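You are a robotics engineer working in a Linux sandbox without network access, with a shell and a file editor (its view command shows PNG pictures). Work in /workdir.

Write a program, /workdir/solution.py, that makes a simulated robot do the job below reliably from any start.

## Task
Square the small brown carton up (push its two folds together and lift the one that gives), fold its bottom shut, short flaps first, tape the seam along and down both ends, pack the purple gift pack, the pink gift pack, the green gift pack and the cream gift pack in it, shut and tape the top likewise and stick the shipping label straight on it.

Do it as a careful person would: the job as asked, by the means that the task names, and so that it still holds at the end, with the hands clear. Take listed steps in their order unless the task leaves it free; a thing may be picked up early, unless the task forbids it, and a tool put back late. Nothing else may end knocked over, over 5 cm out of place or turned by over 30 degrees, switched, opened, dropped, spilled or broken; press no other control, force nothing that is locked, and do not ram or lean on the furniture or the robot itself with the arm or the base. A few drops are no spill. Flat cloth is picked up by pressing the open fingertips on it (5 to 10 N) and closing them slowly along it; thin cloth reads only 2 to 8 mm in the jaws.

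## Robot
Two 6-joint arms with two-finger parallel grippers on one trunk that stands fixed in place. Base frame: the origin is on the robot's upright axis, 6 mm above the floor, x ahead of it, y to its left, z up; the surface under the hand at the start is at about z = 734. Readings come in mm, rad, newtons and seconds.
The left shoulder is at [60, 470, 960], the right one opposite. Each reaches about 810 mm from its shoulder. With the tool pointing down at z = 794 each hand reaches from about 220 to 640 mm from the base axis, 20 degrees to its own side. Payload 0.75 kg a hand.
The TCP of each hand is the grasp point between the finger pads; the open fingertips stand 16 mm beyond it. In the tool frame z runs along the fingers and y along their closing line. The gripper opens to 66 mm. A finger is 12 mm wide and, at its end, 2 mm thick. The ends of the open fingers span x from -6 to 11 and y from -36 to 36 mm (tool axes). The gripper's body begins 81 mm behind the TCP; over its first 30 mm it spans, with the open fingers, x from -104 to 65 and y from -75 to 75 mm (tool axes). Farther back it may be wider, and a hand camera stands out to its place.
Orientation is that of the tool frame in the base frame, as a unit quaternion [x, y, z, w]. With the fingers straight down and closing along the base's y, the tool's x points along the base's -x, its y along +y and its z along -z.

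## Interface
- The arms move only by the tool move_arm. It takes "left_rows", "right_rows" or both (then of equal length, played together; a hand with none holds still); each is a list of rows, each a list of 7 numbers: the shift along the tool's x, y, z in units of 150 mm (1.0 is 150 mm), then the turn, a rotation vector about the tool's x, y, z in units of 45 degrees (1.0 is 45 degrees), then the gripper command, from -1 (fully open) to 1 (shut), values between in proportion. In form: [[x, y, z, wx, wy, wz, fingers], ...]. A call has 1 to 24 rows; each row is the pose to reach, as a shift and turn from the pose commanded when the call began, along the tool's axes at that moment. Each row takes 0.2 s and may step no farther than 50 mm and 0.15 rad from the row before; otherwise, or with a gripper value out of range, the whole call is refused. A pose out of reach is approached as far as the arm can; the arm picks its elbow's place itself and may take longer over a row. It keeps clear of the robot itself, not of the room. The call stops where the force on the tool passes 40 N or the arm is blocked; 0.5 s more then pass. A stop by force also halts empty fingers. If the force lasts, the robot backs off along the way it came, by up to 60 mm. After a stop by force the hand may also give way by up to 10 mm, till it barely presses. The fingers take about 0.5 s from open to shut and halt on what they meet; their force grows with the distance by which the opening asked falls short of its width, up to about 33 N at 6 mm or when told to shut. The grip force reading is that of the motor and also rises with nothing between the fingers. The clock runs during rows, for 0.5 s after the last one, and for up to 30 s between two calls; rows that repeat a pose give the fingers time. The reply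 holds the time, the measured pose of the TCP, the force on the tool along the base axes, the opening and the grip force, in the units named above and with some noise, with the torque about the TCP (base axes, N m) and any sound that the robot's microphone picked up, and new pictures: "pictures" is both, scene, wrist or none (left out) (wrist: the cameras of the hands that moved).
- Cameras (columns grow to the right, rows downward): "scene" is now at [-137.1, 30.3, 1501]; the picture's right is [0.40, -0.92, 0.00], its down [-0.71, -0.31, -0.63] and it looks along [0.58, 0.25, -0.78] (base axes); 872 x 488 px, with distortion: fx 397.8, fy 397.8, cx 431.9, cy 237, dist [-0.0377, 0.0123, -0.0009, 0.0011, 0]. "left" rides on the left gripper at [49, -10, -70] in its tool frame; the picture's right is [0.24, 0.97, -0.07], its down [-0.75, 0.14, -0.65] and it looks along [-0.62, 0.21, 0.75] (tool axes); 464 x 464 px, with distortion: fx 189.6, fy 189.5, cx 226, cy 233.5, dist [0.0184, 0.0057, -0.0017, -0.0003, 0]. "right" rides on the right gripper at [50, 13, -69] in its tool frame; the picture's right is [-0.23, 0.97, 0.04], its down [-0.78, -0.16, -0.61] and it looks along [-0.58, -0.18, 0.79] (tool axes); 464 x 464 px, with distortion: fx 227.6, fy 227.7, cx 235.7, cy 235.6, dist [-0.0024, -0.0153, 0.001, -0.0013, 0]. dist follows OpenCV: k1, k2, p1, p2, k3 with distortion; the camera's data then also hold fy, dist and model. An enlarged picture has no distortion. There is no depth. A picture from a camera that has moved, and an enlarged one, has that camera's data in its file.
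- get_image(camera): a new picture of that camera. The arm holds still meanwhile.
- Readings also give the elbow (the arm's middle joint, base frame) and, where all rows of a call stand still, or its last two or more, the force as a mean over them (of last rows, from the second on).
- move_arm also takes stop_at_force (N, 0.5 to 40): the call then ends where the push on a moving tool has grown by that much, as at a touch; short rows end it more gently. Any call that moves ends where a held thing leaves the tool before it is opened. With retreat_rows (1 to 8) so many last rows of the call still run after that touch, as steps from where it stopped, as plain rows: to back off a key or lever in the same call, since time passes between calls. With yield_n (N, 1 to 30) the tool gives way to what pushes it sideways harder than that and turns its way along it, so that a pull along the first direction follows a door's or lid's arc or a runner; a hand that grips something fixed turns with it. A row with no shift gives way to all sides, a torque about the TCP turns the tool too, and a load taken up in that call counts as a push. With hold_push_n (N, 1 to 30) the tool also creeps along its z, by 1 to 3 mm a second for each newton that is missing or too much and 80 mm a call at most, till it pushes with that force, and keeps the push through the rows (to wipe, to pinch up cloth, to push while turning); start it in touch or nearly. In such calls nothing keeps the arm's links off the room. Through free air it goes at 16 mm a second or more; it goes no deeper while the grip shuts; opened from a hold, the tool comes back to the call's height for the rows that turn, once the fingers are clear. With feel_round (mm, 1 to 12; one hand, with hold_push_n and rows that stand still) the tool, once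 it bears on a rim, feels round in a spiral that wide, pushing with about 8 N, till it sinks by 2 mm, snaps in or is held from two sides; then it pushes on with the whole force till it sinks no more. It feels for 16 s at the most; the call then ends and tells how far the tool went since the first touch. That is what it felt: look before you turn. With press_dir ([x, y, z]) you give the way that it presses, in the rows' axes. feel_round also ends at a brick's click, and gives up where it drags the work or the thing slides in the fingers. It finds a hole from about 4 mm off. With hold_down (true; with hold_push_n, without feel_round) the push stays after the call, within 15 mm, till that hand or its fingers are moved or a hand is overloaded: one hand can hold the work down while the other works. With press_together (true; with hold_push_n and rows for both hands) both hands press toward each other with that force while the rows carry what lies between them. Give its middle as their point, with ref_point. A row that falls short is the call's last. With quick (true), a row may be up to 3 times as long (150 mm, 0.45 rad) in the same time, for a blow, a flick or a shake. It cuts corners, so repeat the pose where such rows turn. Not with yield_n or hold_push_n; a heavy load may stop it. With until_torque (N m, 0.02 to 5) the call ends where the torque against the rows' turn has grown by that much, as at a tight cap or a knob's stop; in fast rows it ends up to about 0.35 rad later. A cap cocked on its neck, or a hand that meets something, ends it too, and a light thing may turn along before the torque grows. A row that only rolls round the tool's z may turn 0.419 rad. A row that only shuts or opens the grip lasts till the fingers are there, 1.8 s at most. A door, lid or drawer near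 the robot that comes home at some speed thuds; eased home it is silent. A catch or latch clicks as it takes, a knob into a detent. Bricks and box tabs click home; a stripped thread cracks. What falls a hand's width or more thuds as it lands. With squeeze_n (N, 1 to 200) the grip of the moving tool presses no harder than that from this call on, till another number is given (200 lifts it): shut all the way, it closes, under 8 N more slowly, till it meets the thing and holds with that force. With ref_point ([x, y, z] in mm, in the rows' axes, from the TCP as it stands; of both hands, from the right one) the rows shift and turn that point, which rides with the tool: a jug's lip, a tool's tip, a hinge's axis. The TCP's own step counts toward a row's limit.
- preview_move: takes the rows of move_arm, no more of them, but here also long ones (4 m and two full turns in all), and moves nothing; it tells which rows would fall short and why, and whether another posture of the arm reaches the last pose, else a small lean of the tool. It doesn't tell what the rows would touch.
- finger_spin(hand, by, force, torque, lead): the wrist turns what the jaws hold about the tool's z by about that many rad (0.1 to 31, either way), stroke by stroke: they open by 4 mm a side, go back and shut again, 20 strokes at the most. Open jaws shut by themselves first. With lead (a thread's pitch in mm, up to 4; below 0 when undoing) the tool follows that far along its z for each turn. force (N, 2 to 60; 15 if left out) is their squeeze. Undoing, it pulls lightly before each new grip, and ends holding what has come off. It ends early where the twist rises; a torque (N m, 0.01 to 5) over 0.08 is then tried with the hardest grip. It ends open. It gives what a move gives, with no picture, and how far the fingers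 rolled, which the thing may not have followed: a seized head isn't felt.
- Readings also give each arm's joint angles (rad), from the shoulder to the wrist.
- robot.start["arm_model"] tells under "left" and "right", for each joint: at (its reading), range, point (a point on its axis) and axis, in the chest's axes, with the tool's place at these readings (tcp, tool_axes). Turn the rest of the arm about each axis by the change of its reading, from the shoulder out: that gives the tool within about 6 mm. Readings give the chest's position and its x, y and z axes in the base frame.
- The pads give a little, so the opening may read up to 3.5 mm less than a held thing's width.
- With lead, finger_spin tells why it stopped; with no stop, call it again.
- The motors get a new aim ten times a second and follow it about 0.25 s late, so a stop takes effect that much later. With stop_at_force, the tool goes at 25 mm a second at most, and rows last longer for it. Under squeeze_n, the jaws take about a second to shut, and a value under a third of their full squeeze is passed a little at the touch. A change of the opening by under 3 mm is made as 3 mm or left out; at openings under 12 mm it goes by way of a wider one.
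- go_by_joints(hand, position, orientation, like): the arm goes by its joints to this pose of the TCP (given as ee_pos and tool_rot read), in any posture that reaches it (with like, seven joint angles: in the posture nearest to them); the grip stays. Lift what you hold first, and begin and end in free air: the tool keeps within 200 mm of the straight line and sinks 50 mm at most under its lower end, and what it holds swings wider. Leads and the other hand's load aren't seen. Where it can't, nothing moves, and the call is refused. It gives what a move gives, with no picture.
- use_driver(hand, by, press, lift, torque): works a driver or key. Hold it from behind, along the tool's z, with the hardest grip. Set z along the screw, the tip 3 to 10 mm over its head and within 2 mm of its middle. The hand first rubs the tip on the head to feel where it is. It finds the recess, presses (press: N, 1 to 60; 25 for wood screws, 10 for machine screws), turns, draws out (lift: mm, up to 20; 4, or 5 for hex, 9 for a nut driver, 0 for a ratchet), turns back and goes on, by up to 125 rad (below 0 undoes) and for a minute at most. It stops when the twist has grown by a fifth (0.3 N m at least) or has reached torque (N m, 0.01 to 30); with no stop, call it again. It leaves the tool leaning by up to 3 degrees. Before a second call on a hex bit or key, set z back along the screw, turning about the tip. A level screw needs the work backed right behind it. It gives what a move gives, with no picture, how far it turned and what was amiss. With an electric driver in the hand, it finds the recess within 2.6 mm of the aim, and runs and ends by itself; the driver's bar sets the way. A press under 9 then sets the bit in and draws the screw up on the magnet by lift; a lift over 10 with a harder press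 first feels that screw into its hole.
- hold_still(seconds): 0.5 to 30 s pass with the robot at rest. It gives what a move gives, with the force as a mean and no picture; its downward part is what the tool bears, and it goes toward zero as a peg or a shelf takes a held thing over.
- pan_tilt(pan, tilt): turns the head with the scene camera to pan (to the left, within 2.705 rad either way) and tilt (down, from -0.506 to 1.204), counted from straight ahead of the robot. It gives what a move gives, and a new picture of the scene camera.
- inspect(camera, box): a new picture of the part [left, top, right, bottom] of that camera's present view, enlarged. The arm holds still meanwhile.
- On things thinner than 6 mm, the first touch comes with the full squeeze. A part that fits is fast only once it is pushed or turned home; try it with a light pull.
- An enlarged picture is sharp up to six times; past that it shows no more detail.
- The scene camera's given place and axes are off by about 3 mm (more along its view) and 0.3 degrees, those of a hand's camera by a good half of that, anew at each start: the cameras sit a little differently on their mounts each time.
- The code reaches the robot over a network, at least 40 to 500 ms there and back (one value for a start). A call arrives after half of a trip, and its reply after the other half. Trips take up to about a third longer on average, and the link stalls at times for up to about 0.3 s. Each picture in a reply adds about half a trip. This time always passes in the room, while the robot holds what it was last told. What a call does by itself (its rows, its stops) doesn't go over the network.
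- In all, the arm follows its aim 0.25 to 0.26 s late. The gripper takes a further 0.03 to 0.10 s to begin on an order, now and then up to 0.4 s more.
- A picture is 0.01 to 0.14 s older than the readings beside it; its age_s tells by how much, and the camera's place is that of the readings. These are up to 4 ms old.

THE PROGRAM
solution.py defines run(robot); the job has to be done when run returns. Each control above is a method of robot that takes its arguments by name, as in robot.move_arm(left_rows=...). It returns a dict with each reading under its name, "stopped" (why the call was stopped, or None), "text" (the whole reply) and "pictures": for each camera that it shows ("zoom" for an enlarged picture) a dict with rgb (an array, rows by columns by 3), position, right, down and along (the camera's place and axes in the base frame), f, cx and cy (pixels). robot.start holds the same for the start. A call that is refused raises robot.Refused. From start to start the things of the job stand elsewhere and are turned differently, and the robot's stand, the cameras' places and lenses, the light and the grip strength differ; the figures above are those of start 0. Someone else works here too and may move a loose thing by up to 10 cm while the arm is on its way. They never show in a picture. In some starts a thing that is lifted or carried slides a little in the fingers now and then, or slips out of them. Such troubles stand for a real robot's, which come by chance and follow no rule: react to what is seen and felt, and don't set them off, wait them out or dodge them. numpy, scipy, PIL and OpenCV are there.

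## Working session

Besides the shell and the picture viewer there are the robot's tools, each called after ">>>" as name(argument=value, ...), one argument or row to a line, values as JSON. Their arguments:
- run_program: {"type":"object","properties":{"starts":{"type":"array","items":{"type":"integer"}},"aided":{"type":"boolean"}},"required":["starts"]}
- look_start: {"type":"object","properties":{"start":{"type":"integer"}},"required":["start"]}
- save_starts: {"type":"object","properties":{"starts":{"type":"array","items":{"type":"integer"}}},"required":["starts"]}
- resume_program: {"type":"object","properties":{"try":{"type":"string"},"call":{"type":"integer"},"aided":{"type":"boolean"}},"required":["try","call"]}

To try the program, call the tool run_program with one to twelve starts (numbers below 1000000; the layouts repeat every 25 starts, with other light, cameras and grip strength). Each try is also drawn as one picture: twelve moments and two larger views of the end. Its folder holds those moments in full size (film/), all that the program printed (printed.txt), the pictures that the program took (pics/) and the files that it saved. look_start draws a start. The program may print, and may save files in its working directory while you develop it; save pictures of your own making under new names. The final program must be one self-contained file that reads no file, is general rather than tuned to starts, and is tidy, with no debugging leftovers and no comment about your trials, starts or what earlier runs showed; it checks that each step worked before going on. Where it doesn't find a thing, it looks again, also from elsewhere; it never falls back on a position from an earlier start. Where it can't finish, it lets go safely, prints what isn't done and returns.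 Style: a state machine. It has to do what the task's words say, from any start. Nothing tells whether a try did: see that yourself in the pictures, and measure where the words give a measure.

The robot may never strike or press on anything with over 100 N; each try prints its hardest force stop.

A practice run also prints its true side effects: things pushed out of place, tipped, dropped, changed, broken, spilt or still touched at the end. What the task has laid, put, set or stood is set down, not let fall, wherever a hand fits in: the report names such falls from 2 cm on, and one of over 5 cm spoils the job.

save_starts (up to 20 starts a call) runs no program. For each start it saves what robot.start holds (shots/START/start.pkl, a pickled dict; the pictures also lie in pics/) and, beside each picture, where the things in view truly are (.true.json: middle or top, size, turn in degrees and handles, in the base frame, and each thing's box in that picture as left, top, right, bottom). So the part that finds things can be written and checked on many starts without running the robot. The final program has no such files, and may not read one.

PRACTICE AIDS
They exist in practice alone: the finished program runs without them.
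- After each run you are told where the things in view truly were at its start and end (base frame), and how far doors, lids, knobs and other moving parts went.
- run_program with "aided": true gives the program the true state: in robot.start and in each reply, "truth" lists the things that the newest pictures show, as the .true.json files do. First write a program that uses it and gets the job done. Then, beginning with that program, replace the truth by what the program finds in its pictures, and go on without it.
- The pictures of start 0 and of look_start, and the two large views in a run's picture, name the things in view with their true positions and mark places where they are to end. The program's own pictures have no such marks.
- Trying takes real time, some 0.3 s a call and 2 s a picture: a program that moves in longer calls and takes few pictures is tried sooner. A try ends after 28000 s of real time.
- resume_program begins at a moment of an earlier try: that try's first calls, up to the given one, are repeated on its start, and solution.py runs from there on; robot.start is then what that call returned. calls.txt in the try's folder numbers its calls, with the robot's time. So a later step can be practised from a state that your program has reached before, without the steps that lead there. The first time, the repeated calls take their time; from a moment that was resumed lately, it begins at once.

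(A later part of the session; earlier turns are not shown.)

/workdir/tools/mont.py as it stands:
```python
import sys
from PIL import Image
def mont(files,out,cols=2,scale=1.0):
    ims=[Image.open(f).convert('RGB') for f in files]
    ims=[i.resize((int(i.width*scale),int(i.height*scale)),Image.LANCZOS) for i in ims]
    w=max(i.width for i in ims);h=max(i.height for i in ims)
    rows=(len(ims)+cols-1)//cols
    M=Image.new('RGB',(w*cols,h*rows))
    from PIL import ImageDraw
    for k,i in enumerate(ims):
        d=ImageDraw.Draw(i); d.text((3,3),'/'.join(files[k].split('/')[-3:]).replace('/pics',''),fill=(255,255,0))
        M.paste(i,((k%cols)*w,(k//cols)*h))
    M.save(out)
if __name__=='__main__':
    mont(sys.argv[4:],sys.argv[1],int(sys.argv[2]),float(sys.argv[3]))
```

View /workdir/v/a.png

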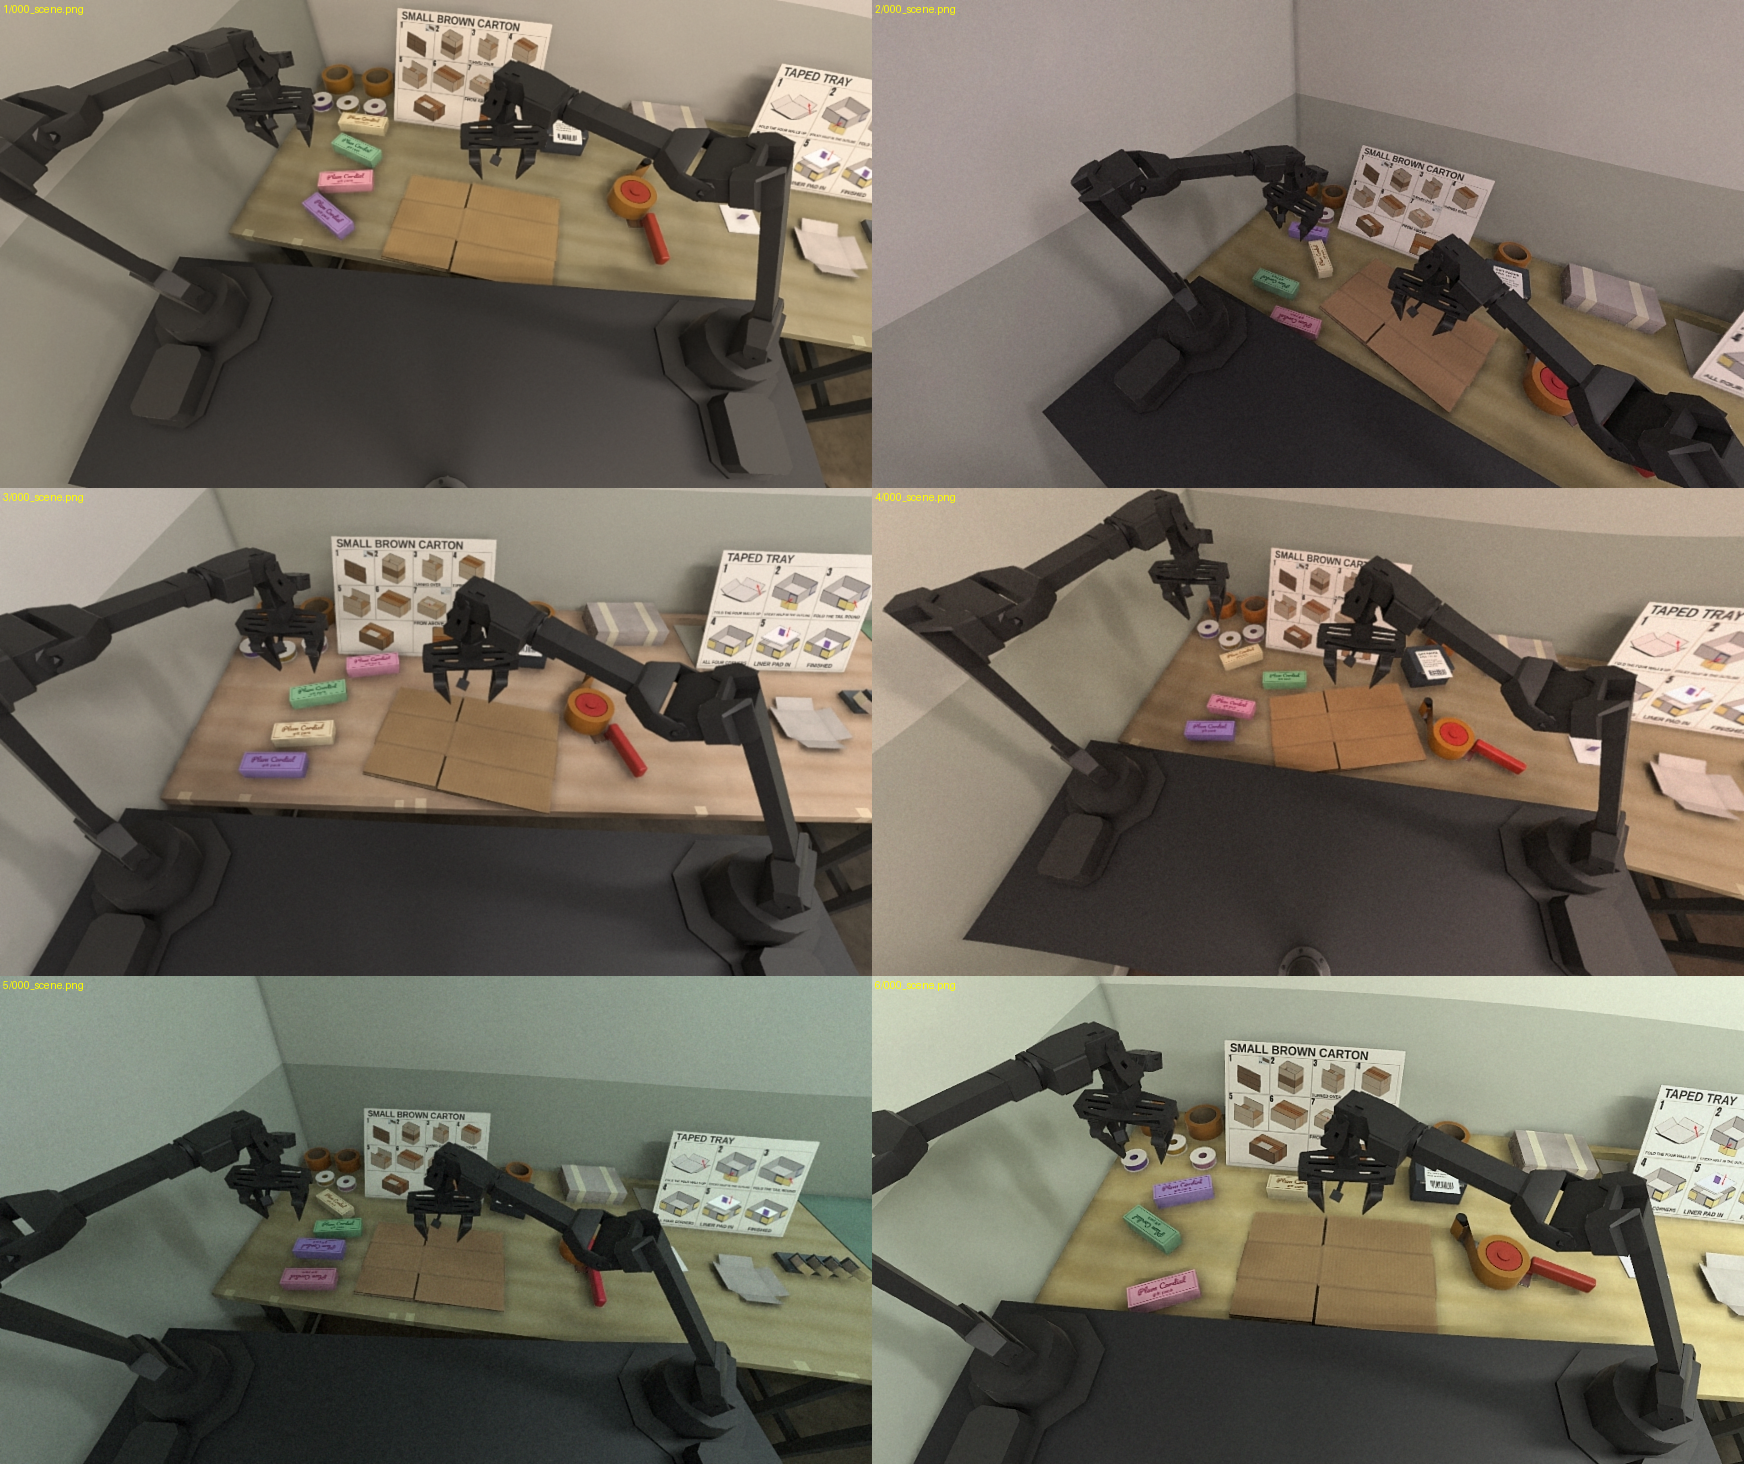

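```bash
cd /workdir; cat > solution.py <<'E'
import numpy as np, os, sys
from PIL import Image
from scipy.spatial.transform import Rotation as Rot
def proj(c,P):
    d=np.asarray(P,float)-c['position']; x=d@c['right']/(d@c['along']); y=d@c['down']/(d@c['along'])
    k=c.get('dist',[0]*5); r2=x*x+y*y; g=1+k[0]*r2+k[1]*r2*r2
    return np.array([c['cx']+c['f']*x*g,c['cy']+c['f']*y*g])
def run(robot):
    print(os.getcwd(),os.listdir('.'),[a for a in dir(robot)])
    r=robot.go_by_joints(hand='right',position=[250,-600,1100],orientation=[0,1,0,0]); print(r['text'])
    r=robot.go_by_joints(hand='left',position=[280,560,1100],orientation=[0,1,0,0]); print(r['text'])
    r=robot.pan_tilt(pan=0,tilt=0.85); print(r['text'])
    c=r['pictures']['scene']
    def z(P,h):
        u=proj(c,P); r=robot.inspect(camera='scene',box=[int(u[0]-h),int(u[1]-h),int(u[0]+h),int(u[1]+h)]); print(r['text'],{k:(v if k!='rgb' else v.shape) for k,v in r['pictures']['zoom'].items()})
    z([760,120,880],110)
    z([790,220,930],50)
    z([790,20,930],50)
    z([740,220,810],50)
    z([740,20,810],50)
    z([396,-294,763],80)
    z([480,-220,763],40)
    z([625,-158,809],40)
    z([398,70,740],120)
    print(r.get('truth'))
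E
```

```text
(no output)
```

>>> run_program(
  starts=[0],
  aided=true,
)

```text
start 0: the program ran to its end; ended at 7 s after 12 calls; force stops 0; side effects: none; picture: runs/002_start0/film.png
truly, at the start (base frame, mm): small brown carton middle [398.0, 157.0, 735.0], turned -92.0 degrees; purple gift pack middle [483.0, 373.0, 751.0], turned -100.0 degrees; small brown carton inside top [354.0, 159.0, 822.0], turned -92.0 degrees; pink gift pack middle [607.0, 362.0, 751.0], turned -56.0 degrees; green gift pack middle [389.0, 376.0, 751.0], turned 70.0 degrees; cream gift pack middle [292.0, 419.0, 751.0], turned 89.0 degrees; shipping label middle [625.0, -158.0, 809.0], turned -92.0 degrees; small brown carton back bottom flap middle [297.0, -9.0, 745.0], turned to 0.0 degrees (shut 90.0, open 0.0); small brown carton back wall middle [391.0, -13.0, 745.0], turned to 178.0 degrees (shut 90.0, open 0.0); small brown carton front bottom flap middle [305.0, 161.0, 735.0], turned to 0.0 degrees (shut 90.0, open 0.0); small brown carton left bottom flap middle [310.0, 196.0, 742.0], turned to 0.0 degrees (shut 90.0, open 0.0); small brown carton back top flap middle [485.0, -17.0, 745.0], turned to 0.0 degrees (shut 90.0, open 0.0); small brown carton left wall middle [400.0, 192.0, 742.0], turned to 2.0 degrees (shut 90.0, open 0.0); small brown carton front top flap middle [492.0, 153.0, 735.0], turned to 0.0 degrees (shut 90.0, open 0.0); small brown carton left top flap middle [490.0, 188.0, 742.0], turned to 0.0 degrees (shut 90.0, open 0.0); red tape gun middle [396.0, -294.0, 763.0], turned 60.0 degrees
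truly, at the end (base frame, mm): small brown carton middle [398.0, 157.0, 735.0], turned -92.0 degrees; purple gift pack middle [483.0, 373.0, 751.0], turned -100.0 degrees; small brown carton inside top [354.0, 159.0, 822.0], turned -92.0 degrees; pink gift pack middle [607.0, 362.0, 751.0], turned -56.0 degrees; green gift pack middle [389.0, 376.0, 751.0], turned 70.0 degrees; cream gift pack middle [292.0, 419.0, 751.0], turned 89.0 degrees; shipping label middle [625.0, -158.0, 809.0], turned -92.0 degrees; grey tray blank fourth wall middle [410.0, -755.0, 742.0], turned to 24.5 degrees (shut 90.0, open 0.0); white liner pad middle [466.0, -612.0, 748.0], turned -86.0 degrees; grey tray blank first wall middle [343.0, -817.0, 742.0], turned to 24.5 degrees (shut 90.0, open 0.0)
truly, parts that move: small brown carton back bottom flap turns from 90 (shut) to 0 (open) degrees: 0 at the start, 0 to 0 on the way, 0 at the end; small brown carton back wall turns from 90 (shut) to 0 (open) degrees: 178 at the start, 178 to 178 on the way, 178 at the end; small brown carton front bottom flap turns from 90 (shut) to 0 (open) degrees: 0 at the start, 0 to 0 on the way, 0 at the end; small brown carton left bottom flap turns from 90 (shut) to 0 (open) degrees: 0 at the start, 0 to 0 on the way, 0 at the end; small brown carton back top flap turns from 90 (shut) to 0 (open) degrees: 0 at the start, 0 to 0 on the way, 0 at the end; small brown carton left wall turns from 90 (shut) to 0 (open) degrees: 2 at the start, 2 to 2 on the way, 2 at the end; small brown carton front top flap turns from 90 (shut) to 0 (open) degrees: 0 at the start, 0 to 0 on the way, 0 at the end; small brown carton left top flap turns from 90 (shut) to 0 (open) degrees: 0 at the start, 0 to 0 on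 the way, 0 at the end
osition': array([-128.9,   -0. , 1503.8]), 'right': array([ 1.e-04, -1.e+00,  0.e+00]), 'down': array([-7.520e-01, -1.000e-04, -6.591e-01]), 'along': array([ 6.591e-01,  1.000e-04, -7.520e-01]), 'f': 2413.9, 'cx': -118.5, 'cy': 170.1, 'age_s': 0.047, 'rgb': (487, 872, 3)}
6.07 times; it has an f, cx and cy of its own {'position': array([-128.9,   -0. , 1503.8]), 'right': array([ 1.e-04, -1.e+00,  0.e+00]), 'down': array([-7.520e-01, -1.000e-04, -6.591e-01]), 'along': array([ 6.591e-01,  1.000e-04, -7.520e-01]), 'f': 2416.5, 'cx': 63.9, 'cy': 505.5, 'age_s': 0.047, 'rgb': (487, 872, 3)}
2.01 times; it has an f, cx and cy of its own {'position': array([-128.9,   -0. , 1503.8]), 'right': array([ 1.e-04, -1.e+00,  0.e+00]), 'down': array([-7.520e-01, -1.000e-04, -6.591e-01]), 'along': array([ 6.591e-01,  1.000e-04, -7.520e-01]), 'f': 798.7, 'cx': 499.3, 'cy': 149.4, 'age_s': 0.036, 'rgb': (487, 872, 3)}
[{'name': 'small brown carton', 'centre': [398.0, 157.0, 735.0], 'size': [240.0, 101.0, 4.0], 'yaw': -92.0, 'tilt': 0, 'foot_top_z': [734.0, 737.0]}, {'name': 'purple gift pack', 'centre': [483.0, 373.0, 751.0], 'size': [130.0, 45.0, 34.0], 'yaw': -100.0, 'tilt': 0, 'foot_top_z': [734.0, 768.0]}, {'name': 'small brown carton inside', 'top': [354.0, 159.0, 822.0], 'size': [228.0, 158.0], 'yaw': -92.0}, {'name': 'pink gift pack', 'centre': [607.0, 362.0, 751.0], 'size': [130.0, 45.0, 34.0], 'yaw': -56.0, 'tilt': 0, 'foot_top_z': [734.0, 768.0]}, {'name': 'green gift pack', 'centre': [389.0, 376.0, 751.0], 'size': [130.0, 45.0, 34.0], 'yaw': 70.0, 'tilt': 0, 'foot_top_z': [734.0, 768.0]}, {'name': 'cream gift pack', 'centre': [292.0, 419.0, 751.0], 'size': [130.0, 45.0, 34.0], 'yaw': 89.0, 'tilt': 0, 'foot_top_z': [734.0, 768.0]}, {'name': 'shipping label',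 'centre': [625.0, -158.0, 809.0], 'size': [76.0, 114.0, 0.0], 'yaw': -92.0, 'tilt': 0, 'foot_top_z': [808.0, 810.0]}, {'name': 'grey tray blank fourth wall', 'centre': [410.0, -755.0, 742.0], 'handles': [[426.0, -747.0, 745.0]], 'moves': 'turns', 'axis': [1.0, -0.04, 0.0], 'pivot': [409.0, -771.0, 734.0], 'now': 24.5, 'shut_open': [90.0, 0.0]}, {'name': 'white liner pad', 'centre': [466.0, -612.0, 748.0], 'size': [87.0, 87.0, 29.0], 'yaw': -86.0, 'tilt': 0, 'foot_top_z': [734.0, 762.0]}, {'name': 'grey tray blank first wall', 'centre': [343.0, -817.0, 742.0], 'handles': [[335.0, -801.0, 745.0]], 'moves': 'turns', 'axis': [0.04, 1.0, 0.0], 'pivot': [358.0, -818.0, 734.0], 'now': 24.5, 'shut_open': [90.0, 0.0]}]
```

```bash
cd /workdir; ls -R runs; head -c 1500 runs/002_start0/printed.txt; cat runs/002_start0/calls.txt
```

```text
runs:
002_start0

runs/002_start0:
calls.txt
film
film.png
pics
printed.txt
solution.py

runs/002_start0/film:
00_0s.png
01_0s.png
02_0s.png
03_6s.png
04_6s.png
05_6s.png
06_6s.png
07_6s.png
08_6s.png
09_7s.png
10_7s.png
11_7s.png

runs/002_start0/pics:
000_left.json
000_left.png
000_right.json
000_right.png
000_scene.json
000_scene.png
003_scene.json
003_scene.png
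004_zoom.json
004_zoom.png
005_zoom.json
005_zoom.png
006_zoom.json
006_zoom.png
007_zoom.json
007_zoom.png
008_zoom.json
008_zoom.png
009_zoom.json
009_zoom.png
010_zoom.json
010_zoom.png
011_zoom.json
011_zoom.png
012_zoom.json
012_zoom.png
/workdir/runs/002_start0 ['.link', 'solution.py', 'printed.txt', 'pics'] ['Refused', '__class__', '__copy__', '__deepcopy__', '__delattr__', '__dict__', '__dir__', '__doc__', '__eq__', '__firstlineno__', '__format__', '__ge__', '__getattr__', '__getattribute__', '__getstate__', '__gt__', '__hash__', '__init__', '__init_subclass__', '__le__', '__lt__', '__module__', '__ne__', '__new__', '__reduce__', '__reduce_ex__', '__repr__', '__setattr__', '__sizeof__', '__static_attributes__', '__str__', '__subclasshook__', '__weakref__', '_answer', '_n', 'start']
time_s: 2.8
left_ee_pos: [317.0, 454.7, 1060.3]
left_tool_rot: [0.0, 1.0, -0.001, -0.004]
left_force: [0.2, -1.3, 0.6]
left_wrist_torque: [0.04, -0.09, -0.01]
left_width: 66.1
left_finger_force: 0.0
left_joint angles: [0.056, -0.33, 0.0, 1.909, 0.003, 1.571, 0.056]
left_elbow: [19.0, 472.1, 1263.1]
right_ee_pos: [254.1, -601.0, 1095.8]
right_tool_rot: [0.0, 1.0, 0.004, -0.005]
right_force: [5.0, -2.9, 3.6]
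right_wrist_torque: [-0.02, -0.13, -0.03]
right_width: 66.1
right_finger_force: 0.1
right_joint angles: [-0.593, -0.396, 0.0, 1.847, 0.0, 1.705, -0.595]
right_elbow: [10.0, -435.9, 1260.1]
chest position: [-0.0, 0.0, 960.1]
chest axes: [[1.0, -0.0001, 0.0], [0.0001, 1.0, 0.0], [0.0, 0.0, 1.0]]
head pan, tilt: [0.408, 0.888]
time_s: 4.1
left_ee_pos: [282.0, 559.2, 1090.4]
left_tool_rot: [0.001, 1.0, -0.006, -0.014]
left_force: [1.1, 0.3, -4.0]
left_wrist_torque: [0.02, -0.13, 0.02]
left_width: 66.1
left_finger_force: 0.1
left_j1 2.8 s go_by_joints
2 4.1 s go_by_joints
3 5.5 s pan_tilt
4 5.7 s inspect
5 5.9 s inspect
6 6.1 s inspect
7 6.4 s inspect
8 6.6 s inspect
9 6.8 s inspect
10 7.0 s inspect
11 7.2 s inspect
12 7.4 s inspect
```

View /workdir/runs/002_start0/film.png

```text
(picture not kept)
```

```bash
cd /workdir; python3 tools/mont.py v/a.png 2 1 runs/002_start0/pics/00{5,6,7,8}_zoom.png; python3 tools/mont.py v/b.png 2 1 runs/002_start0/pics/0{09,10,11,12}_zoom.png
```

```text
(no output)
```

View /workdir/v/a.png

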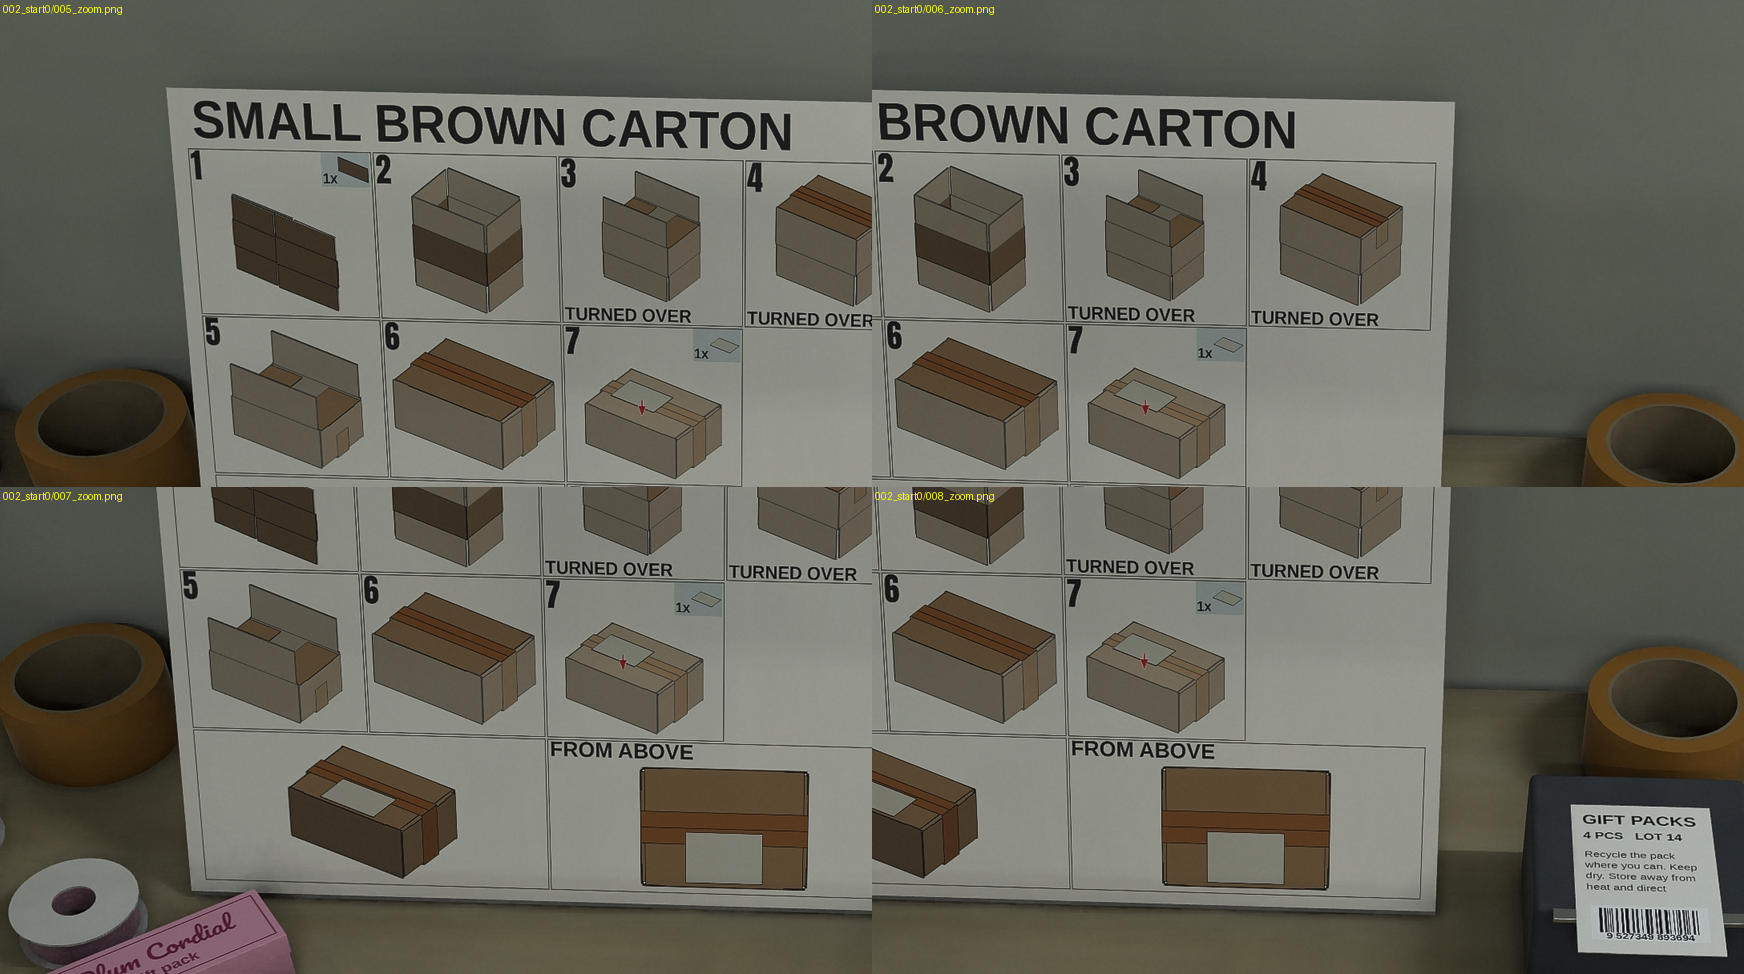

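View /workdir/v/b.png

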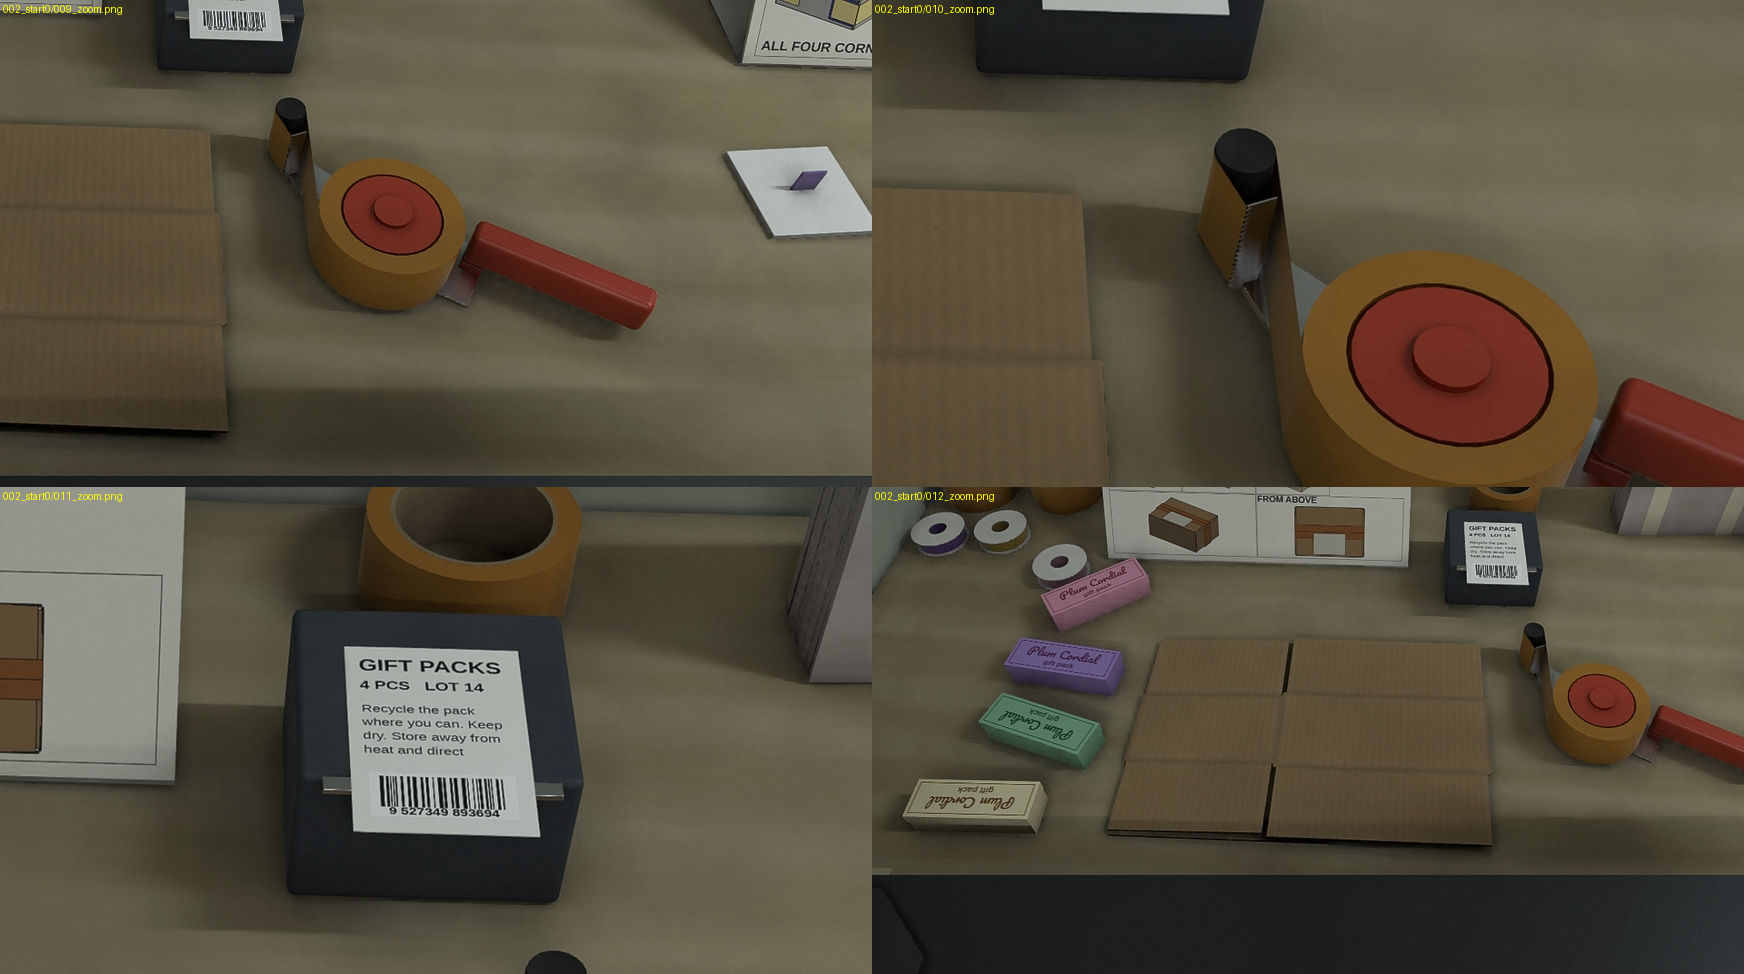

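```bash
cd /workdir; mkdir -p dev; cat > dev/lib.py <<'E'
import math, os, sys, pickle, json
import numpy as np, cv2
from PIL import Image
from scipy.spatial.transform import Rotation as Rot
np.set_printoptions(precision=1,suppress=True,linewidth=200)
X,Y,Z=np.eye(3)
def V(*a): return np.array(a,float)
def unit(v): v=np.asarray(v,float); return v/np.linalg.norm(v)
def turn(axis,deg): return Rot.from_rotvec(unit(axis)*math.radians(deg)).as_matrix()
def aim(z,y=None,x=None):
    z=unit(z)
    if y is not None:
        y=unit(np.asarray(y,float)-z*(z@y)); return np.column_stack([np.cross(y,z),y,z])
    x=unit(np.asarray(x,float)-z*(z@x)); return np.column_stack([x,np.cross(z,x),z])
def rv(R): return Rot.from_matrix(R).as_rotvec()
def proj(c,P):
    d=np.asarray(P,float)-c['position']; w=d@c['along']; x=d@c['right']/w; y=d@c['down']/w
    k=c.get('dist',[0]*5); r2=x*x+y*y; g=1+k[0]*r2+k[1]*r2*r2+k[4]*r2**3
    xd=x*g+2*k[2]*x*y+k[3]*(r2+2*x*x); yd=y*g+k[2]*(r2+2*y*y)+2*k[3]*x*y
    return np.stack([c['cx']+c['f']*xd,c['cy']+c.get('fy',c['f'])*yd],-1)
def ray(c,uv):
    uv=np.asarray(uv,float); K=np.array([[c['f'],0,c['cx']],[0,c.get('fy',c['f']),c['cy']],[0,0,1]])
    n=cv2.undistortPoints(uv.reshape(-1,1,2),K,np.asarray(c.get('dist',[0]*5),float)).reshape(uv.shape)
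    return n[...,:1]*np.asarray(c['right'])+n[...,1:]*np.asarray(c['down'])+np.asarray(c['along'])
def hit(c,uv,z):
    d=ray(c,uv); p=np.asarray(c['position']); return p+d*((z-p[2])/d[...,2:])
def load(path):
    c=json.load(open(path.replace('.png','.json'))); c={k:(np.array(v,float) if isinstance(v,list) else v) for k,v in c.items()}
    c['rgb']=np.array(Image.open(path).convert('RGB')); return c
SH={'left':V(60,470,960),'right':V(60,-470,960)}
def ik(hand,p,R):
    """right-handed joint angles: both wrist postures"""
    w=p-200*R[:,2]-SH[hand]; q1=math.atan2(w[1],w[0]); r=math.hypot(w[0],w[1]); d=np.linalg.norm(w)
    a,b=305.9,300.
    if d>a+b: return []
    e=math.acos((d*d-a*a-b*b)/(2*a*b)); q2=math.atan2(r,w[2])-math.atan2(b*math.sin(e),a+b*math.cos(e))-0.1974; q3=e+0.1974
    F=Rot.from_euler('ZY',[q1,q2+q3]).as_matrix(); M=F.T@R
    q5=math.acos(np.clip(M[2,2],-1,1)); q4=math.atan2(M[1,2],M[0,2]); q6=math.atan2(M[2,1],-M[2,0])
    wr=lambda x:(x+math.pi)%(2*math.pi)-math.pi
    s=-1 if hand=='left' else 1
    return [V(s*q1,q2,0,q3,s*q4,q5,s*q6),V(s*q1,q2,0,q3,s*wr(q4+math.pi),-q5,s*wr(q6+math.pi))]
class Rig:
    def __init__(s,robot,resume=None):
        s.robot=robot; s.r=robot.start; s.n=0; s.log={}
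        s.cmd={h:s.pose(h) for h in('left','right')}; s.g={'left':-1.,'right':-1.}
        s.cam=robot.start['pictures'].get('scene'); s.T={}; s.m={}
        if resume:
            s.log=pickle.load(open(f'/workdir/runs/{resume[0]}/log.pkl','rb')); s.n=resume[1]
            s.log={k:v for k,v in s.log.items() if k<=s.n}
            s.cmd,s.g,s.cam,s.T,s.m=pickle.loads(s.log[s.n])
        for t in robot.start.get('truth') or []: s.T[t['name']]=t
    def pose(s,h): return np.array(s.r[h+'_ee_pos']),Rot.from_quat(s.r[h+'_tool_rot']).as_matrix()
    def call(s,name,**k):
        r=getattr(s.robot,name)(**k); s.n+=1
        if 'left_ee_pos' in r: s.r=r
        if 'scene' in r.get('pictures',{}): s.cam=r['pictures']['scene']
        s.new=r.get('truth') or []
        for t in s.new: s.T[t['name']]=t
        s.save(); return r
    def save(s):
        s.log[s.n]=pickle.dumps((s.cmd,s.g,{k:v for k,v in s.cam.items() if k!='rgb'},s.T,s.m)); pickle.dump(s.log,open('log.pkl','wb'))
    def show(s,tag='',hands=('left','right')):
        for h in hands:
            p,R=s.pose(h); c,C=s.cmd[h]
            print(f"#{s.n} t={s.r['time_s']} {tag} {h[0]} p{p} e{p-c} a{np.degrees(rv(R@C.T))} F{np.array(s.r[h+'_force'])} T{s.r[h+'_wrist_torque']} w{s.r[h+'_width']} f{s.r[h+'_finger_force']} q{np.degrees(np.delete(s.r[h+'_joint angles'],2)).round().astype(int)}")
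        ex=[l for l in s.r['text'].split('\n') if not l.startswith(('time_s','left_','right_','chest','head pan'))]
        if ex or s.r['stopped']: print('   !!',s.r['stopped'],ex)
    def jump(s,h,p,R,like=None):
        k={} if like is None else {'like':[float(x) for x in like]}
        s.cmd[h]=(np.array(p,float),R)
        s.call('go_by_joints',hand=h,position=[float(x) for x in p],orientation=Rot.from_matrix(R).as_quat().tolist(),**k); s.show('jump',[h])
    def steps(s,h,way,mm,rad):
        p0,R0=s.cmd[h]; g0=s.g[h]; out=[]
        for w in way:
            p,R,g=(list(w)+[None,None])[:3]
            p=p0 if p is None else np.asarray(p,float); R=R0 if R is None else R; g=g0 if g is None else g
            n=max(1,math.ceil(max(np.linalg.norm(p-p0)/mm,np.linalg.norm(rv(R0.T@R))/rad)-1e-9))
            out.append([p0,R0,p,R,g,n]); p0,R0,g0=p,R,g
        return out
    def go(s,left=None,right=None,mm=30,rad=0.12,tag='',quiet=False,**k):
        ways={h:s.steps(h,w,mm,rad) for h,w in(('left',left),('right',right)) if w}
        ns=[max(w[i][5] for w in ways.values()) for i in range(len(next(iter(ways.values()))))]
        P={h:[(p0+(p-p0)*j/n,R0@Rot.from_rotvec(rv(R0.T@R)*j/n).as_matrix(),g) for (p0,R0,p,R,g,_),n in zip(w,ns) for j in range(1,n+1)] for h,w in ways.items()}
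        N=sum(ns)
        for i in range(0,N,24):
            a={}
            for h in P:
                c,C=s.cmd[h]; ch=P[h][i:i+24]
                a[h+'_rows']=[[*map(float,C.T@(p-c)/150),*map(float,rv(C.T@R)/(math.pi/4)),float(g)] for p,R,g in ch]
                s.cmd[h]=ch[-1][:2]; s.g[h]=ch[-1][2]
            r=s.call('move_arm',**a,**k)
            if not quiet or r['stopped']: s.show(tag,list(P))
            if r['stopped']:
                for h in P: s.cmd[h]=s.pose(h)
                s.save(); return False
        return True
    def fix(s,n=2,**t):
        """correct by readings"""
        for _ in range(n):
            a={}
            for h,(p,R) in t.items():
                q,Q=s.pose(h); c,C=s.cmd[h]; a[h]=[(c+p-q,R@Q.T@C)]
            s.go(**a,tag='fix')
    def zoom(s,P,half=200,camera='scene'):
        u=proj(s.cam,P); h=half*s.cam['f']/np.linalg.norm(np.asarray(P)-s.cam['position'])
        b=[max(0,int(u[0]-h)),max(0,int(u[1]-h)),min(871,int(u[0]+h)),min(487,int(u[1]+h))]
        return s.call('inspect',camera=camera,box=b)['pictures']['zoom']
    def pic(s,camera): return s.call('get_image',camera=camera)['pictures'][camera]
    def truth(s,key='carton'):
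        o=[]
        for t in s.new:
            if key in t['name']:
                n=t['name'].replace('small brown carton','').strip()
                if 'now' in t: o.append(f"{''.join(w[0] for w in n.split())}={t['now']}")
                else: o.append(f"[{n} {t.get('centre',t.get('top'))} yaw {t.get('yaw')} tilt {t.get('tilt')} {t.get('size')}]")
        print(f'#{s.n} TRUTH',' '.join(o))
E
cat > solution.py <<'E'
import sys; sys.path.insert(0,'/workdir/dev')
from lib import *
def run(robot):
    s=Rig(robot)
    for h in ('left','right'): print(h,[np.round(q,3).tolist() for q in ik(h,*s.pose(h))],s.r[h+'_joint angles'])
    s.call('pan_tilt',pan=0,tilt=0.9)
    P=V(330,-50,1000); d=unit(P-s.cam['position'])
    up=unit(np.cross(d,Y))
    R=aim(Y-d*(d@Y),y=d)
    s.jump('right',P,R); s.zoom(P-R[:,2]*90,130)
    s.go(right=[(P,R@turn(Z,90))]); s.zoom(P-R[:,2]*90,130)
    s.zoom(P-R[:,2]*40,80)
    s.go(right=[(P,R@turn(Z,90),1)]); s.zoom(P-R[:,2]*40,80)
    s.go(right=[(P,R@turn(Z,0),1)]); s.zoom(P-R[:,2]*40,80)
    s.pic('right')
    s.go(right=[(P+V(0,0,20),)]); s.go(right=[(P,)]); s.go(right=[(P+V(20,0,0),)]); s.go(right=[(P,)]);s.go(right=[(P+V(0,20,0),)]); s.go(right=[(P,)])
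    s.fix(3,right=(P,R))
E
```

```text
(no output)
```

>>> run_program(
  starts=[0],
)

```text
start 0: the program ran to its end; ended at 22 s after 20 calls; force stops 0; side effects: none; picture: runs/003_start0/film.png
truly, at the start (base frame, mm): small brown carton middle [398.0, 157.0, 735.0], turned -92.0 degrees; purple gift pack middle [483.0, 373.0, 751.0], turned -100.0 degrees; small brown carton inside top [354.0, 159.0, 822.0], turned -92.0 degrees; pink gift pack middle [607.0, 362.0, 751.0], turned -56.0 degrees; green gift pack middle [389.0, 376.0, 751.0], turned 70.0 degrees; cream gift pack middle [292.0, 419.0, 751.0], turned 89.0 degrees; shipping label middle [625.0, -158.0, 809.0], turned -92.0 degrees; small brown carton back bottom flap middle [297.0, -9.0, 745.0], turned to 0.0 degrees (shut 90.0, open 0.0); small brown carton back wall middle [391.0, -13.0, 745.0], turned to 178.0 degrees (shut 90.0, open 0.0); small brown carton front bottom flap middle [305.0, 161.0, 735.0], turned to 0.0 degrees (shut 90.0, open 0.0); small brown carton left bottom flap middle [310.0, 196.0, 742.0], turned to 0.0 degrees (shut 90.0, open 0.0); small brown carton back top flap middle [485.0, -17.0, 745.0], turned to 0.0 degrees (shut 90.0, open 0.0); small brown carton left wall middle [400.0, 192.0, 742.0], turned to 2.0 degrees (shut 90.0, open 0.0); small brown carton front top flap middle [492.0, 153.0, 735.0], turned to 0.0 degrees (shut 90.0, open 0.0); small brown carton left top flap middle [490.0, 188.0, 742.0], turned to 0.0 degrees (shut 90.0, open 0.0); red tape gun middle [396.0, -294.0, 763.0], turned 60.0 degrees
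truly, at the end (base frame, mm): small brown carton middle [398.0, 157.0, 735.0], turned -92.0 degrees; purple gift pack middle [483.0, 373.0, 751.0], turned -100.0 degrees; small brown carton inside top [354.0, 159.0, 822.0], turned -92.0 degrees; pink gift pack middle [607.0, 362.0, 751.0], turned -56.0 degrees; green gift pack middle [389.0, 376.0, 751.0], turned 70.0 degrees; cream gift pack middle [292.0, 419.0, 751.0], turned 89.0 degrees; shipping label middle [625.0, -158.0, 809.0], turned -92.0 degrees; small brown carton back bottom flap middle [297.0, -9.0, 745.0], turned to 0.0 degrees (shut 90.0, open 0.0); small brown carton back wall middle [391.0, -13.0, 745.0], turned to 178.0 degrees (shut 90.0, open 0.0); small brown carton back top flap middle [485.0, -17.0, 745.0], turned to 0.0 degrees (shut 90.0, open 0.0); small brown carton front bottom flap middle [305.0, 161.0, 735.0], turned to 0.0 degrees (shut 90.0, open 0.0); red tape gun middle [396.0, -294.0, 763.0], turned 60.0 degrees; small brown carton left bottom flap middle [310.0, 196.0, 742.0], turned to 0.0 degrees (shut 90.0, open 0.0); small brown carton left wall middle [400.0, 192.0, 742.0], turned to 2.0 degrees (shut 90.0, open 0.0); small brown carton front top flap middle [492.0, 153.0, 735.0], turned to 0.0 degrees (shut 90.0, open 0.0); small brown carton left top flap middle [490.0, 188.0, 742.0], turned to 0.0 degrees (shut 90.0, open 0.0)
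truly, parts that move: small brown carton back bottom flap turns from 90 (shut) to 0 (open) degrees: 0 at the start, 0 to 0 on the way, 0 at the end; small brown carton back wall turns from 90 (shut) to 0 (open) degrees: 178 at the start, 178 to 178 on the way, 178 at the end; small brown carton front bottom flap turns from 90 (shut) to 0 (open) degrees: 0 at the start, 0 to 0 on the way, 0 at the end; small brown carton left bottom flap turns from 90 (shut) to 0 (open) degrees: 0 at the start, 0 to 0 on the way, 0 at the end; small brown carton back top flap turns from 90 (shut) to 0 (open) degrees: 0 at the start, 0 to 0 on the way, 0 at the end; small brown carton left wall turns from 90 (shut) to 0 (open) degrees: 2 at the start, 2 to 2 on the way, 2 at the end; small brown carton front top flap turns from 90 (shut) to 0 (open) degrees: 0 at the start, 0 to 0 on the way, 0 at the end; small brown carton left top flap turns from 90 (shut) to 0 (open) degrees: 0 at the start, 0 to 0 on the way, 0 at the end
 -18.1] a[-1.6  1.5 -0. ] F[ 3.5  4.2 -4. ] T[0.0, 0.03, -0.05] w0.0 f26.0 q[ 40  18 122 123  60 172]
   !! None ["right joints allow a turn about the tool's z of: [0.0, -5.934]"]
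#9 t=13.8  r p[330.1 -49.5 982.4] e[  0.1   0.5 -17.6] a[-1.5  1.5  0. ] F[ 2.9  1.  -2.8] T[-0.01, 0.03, 0.02] w0.0 f25.4 q[ 40  18 122 123  60  82]
   !! None ["right joints allow a turn about the tool's z of: [1.571, -4.363]"]
#12 t=15.0  r p[328.6 -51.  997. ] e[ -1.4  -1.  -23. ] a[-1.9  1.8 -0. ] F[-1.  -0.5 -4.3] T[0.14, 0.0, 0.03] w0.0 f25.6 q[ 40  15 122 121  58  85]
   !! None ["right joints allow a turn about the tool's z of: [1.571, -4.538]"]
#13 t=15.9  r p[329.8 -50.  996.9] e[-0.2  0.  -3.1] a[-0.7 -0.1 -0.1] F[0.  0.1 3. ] T[-0.16, -0.01, -0.05] w0.0 f25.2 q[ 40  16 122 122  59  82]
   !! None ["right joints allow a turn about the tool's z of: [1.571, -4.363]"]
#14 t=16.7  r p[346.2 -51.4 992.7] e[-3.8 -1.4 -7.3] a[-1.   0.4 -0.1] F[-3.4 -2.5  1.6] T[-0.09, 0.0, -0.1] w0.0 f25.6 q[ 39  18 119 120  60  83]
   !! None ["right joints allow a turn about the tool's z of: [1.571, -4.538]"]
#15 t=17.6  r p[332.  -49.  982.7] e[  2.    1.  -17.3] a[-1.4  1.3 -0. ] F[ 4.8  3.3 -2.5] T[0.1, -0.05, 0.09] w0.0 f25.8 q[ 40  18 122 122  60  82]
   !! None ["right joints allow a turn about the tool's z of: [1.571, -4.363]"]
#16 t=18.4  r p[328.4 -33.2 991.3] e[-1.6 -3.2 -8.7] a[-1.   0.5 -0.1] F[-4.1 -4.9  1.5] T[0.05, -0.03, 0.12] w0.0 f26.0 q[ 43  18 120 124  58  82]
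   !! None ["right joints allow a turn about the tool's z of: [1.571, -4.363]"]
#17 t=19.3  r p[330.5 -47.4 981.6] e[  0.5   2.6 -18.4] a[-1.6  1.5 -0.2] F[ 4.   4.5 -3.1] T[-0.12, 0.05, -0.11] w0.0 f25.5 q[ 41  18 122 123  59  82]
   !! None ["right joints allow a turn about the tool's z of: [1.571, -4.363]"]
#18 t=20.2 fix r p[ 330.4  -50.8 1000.5] e[  0.9   1.8 -17.9] a[-1.8  1.2 -0.2] F[ 3.7  4.6 -3.6] T[-0.08, -0.02, -0.12] w0.0 f25.6 q[ 40  16 122 122  60  82]
   !! None ["right joints allow a turn about the tool's z of: [1.571, -4.363]"]
#19 t=21.1 fix r p[ 330.2  -51.1 1001. ] e[  1.1   0.7 -16.9] a[-1.7  0.9 -0. ] F[ 4.8  4.1 -2.5] T[-0.16, -0.07, -0.04] w0.0 f25.4 q[ 40  16 122 122  60  82]
   !! None ["right joints allow a turn about the tool's z of: [1.571, -4.363]"]
#20 t=21.9 fix r p[ 330.2  -51.1 1001. ] e[  1.3  -0.4 -15.9] a[-1.7  0.8  0.1] F[ 2.6  1.3 -1.5] T[-0.05, -0.01, -0.01] w0.0 f25.7 q[ 40  16 122 122  60  82]
   !! None ["right joints allow a turn about the tool's z of: [1.571, -4.363]"]
```

```bash
cd /workdir; head -12 runs/003_start0/printed.txt | grep -v allow; ls runs/003_start0/pics; python3 tools/mont.py v/a.png 2 1 runs/003_start0/pics/*_zoom.png runs/003_start0/pics/011_right.png
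```

```text
left [[0.057, -0.332, 0.0, 1.912, 0.002, 1.569, 0.055], [0.057, -0.332, 0.0, 1.912, -3.139, -1.569, -3.086]] [0.058, -0.33, 0.0, 1.909, 0.002, 1.571, 0.056]
right [[1.12, 0.655, 0.0, 0.983, 0.0, 1.522, 1.118], [1.12, 0.655, 0.0, 0.983, -3.141, -1.522, -2.024]] [1.119, 0.656, 0.0, 0.981, 0.002, 1.522, 1.117]
#2 t=4.7 jump r p[329.5 -48.1 982.6] e[ -0.5   1.9 -17.4] a[-1.5  1.1  0.5] F[ 4.5  4.  -3.2] T[0.1, -0.04, 0.13] w66.1 f0.2 q[ 40  18 122 122  60  81]
#4 t=8.3  r p[330.6 -49.2 982.2] e[  0.6   0.8 -17.8] a[-1.5  0.9 -0. ] F[ 5.   3.9 -3.2] T[0.08, -0.04, 0.08] w66.1 f0.0 q[ 40  18 122 123  60 171]
#7 t=10.0  r p[330.7 -49.2 981.9] e[  0.7   0.8 -18.1] a[-1.6  1.5 -0. ] F[ 3.5  4.2 -4. ] T[0.0, 0.03, -0.05] w0.0 f26.0 q[ 40  18 122 123  60 172]
#9 t=13.8  r p[330.1 -49.5 982.4] e[  0.1   0.5 -17.6] a[-1.5  1.5  0. ] F[ 2.9  1.  -2.8] T[-0.01, 0.03, 0.02] w0.0 f25.4 q[ 40  18 122 123  60  82]
#12 t=15.0  r p[328.6 -51.  997. ] e[ -1.4  -1.  -23. ] a[-1.9  1.8 -0. ] F[-1.  -0.5 -4.3] T[0.14, 0.0, 0.03] w0.0 f25.6 q[ 40  15 122 121  58  85]
#13 t=15.9  r p[329.8 -50.  996.9] e[-0.2  0.  -3.1] a[-0.7 -0.1 -0.1] F[0.  0.1 3. ] T[-0.16, -0.01, -0.05] w0.0 f25.2 q[ 40  16 122 122  59  82]
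000_left.json
000_left.png
000_right.json
000_right.png
000_scene.json
000_scene.png
001_scene.json
001_scene.png
003_zoom.json
003_zoom.png
006_zoom.json
006_zoom.png
007_zoom.json
007_zoom.png
009_zoom.json
009_zoom.png
012_zoom.json
012_zoom.png
013_right.json
013_right.pngTraceback (most recent call last):
  File "/workdir/tools/mont.py", line 15, in <module>
    mont(sys.argv[4:],sys.argv[1],int(sys.argv[2]),float(sys.argv[3]))
    ~~~~^^^^^^^^^^^^^^^^^^^^^^^^^^^^^^^^^^^^^^^^^^^^^^^^^^^^^^^^^^^^^^
  File "/workdir/tools/mont.py", line 4, in mont
    ims=[Image.open(f).convert('RGB') for f in files]
         ~~~~~~~~~~^^^
    fp = builtins.open(filename, "rb")
FileNotFoundError: [Errno 2] No such file or directory: 'runs/003_start0/pics/011_right.png'
```

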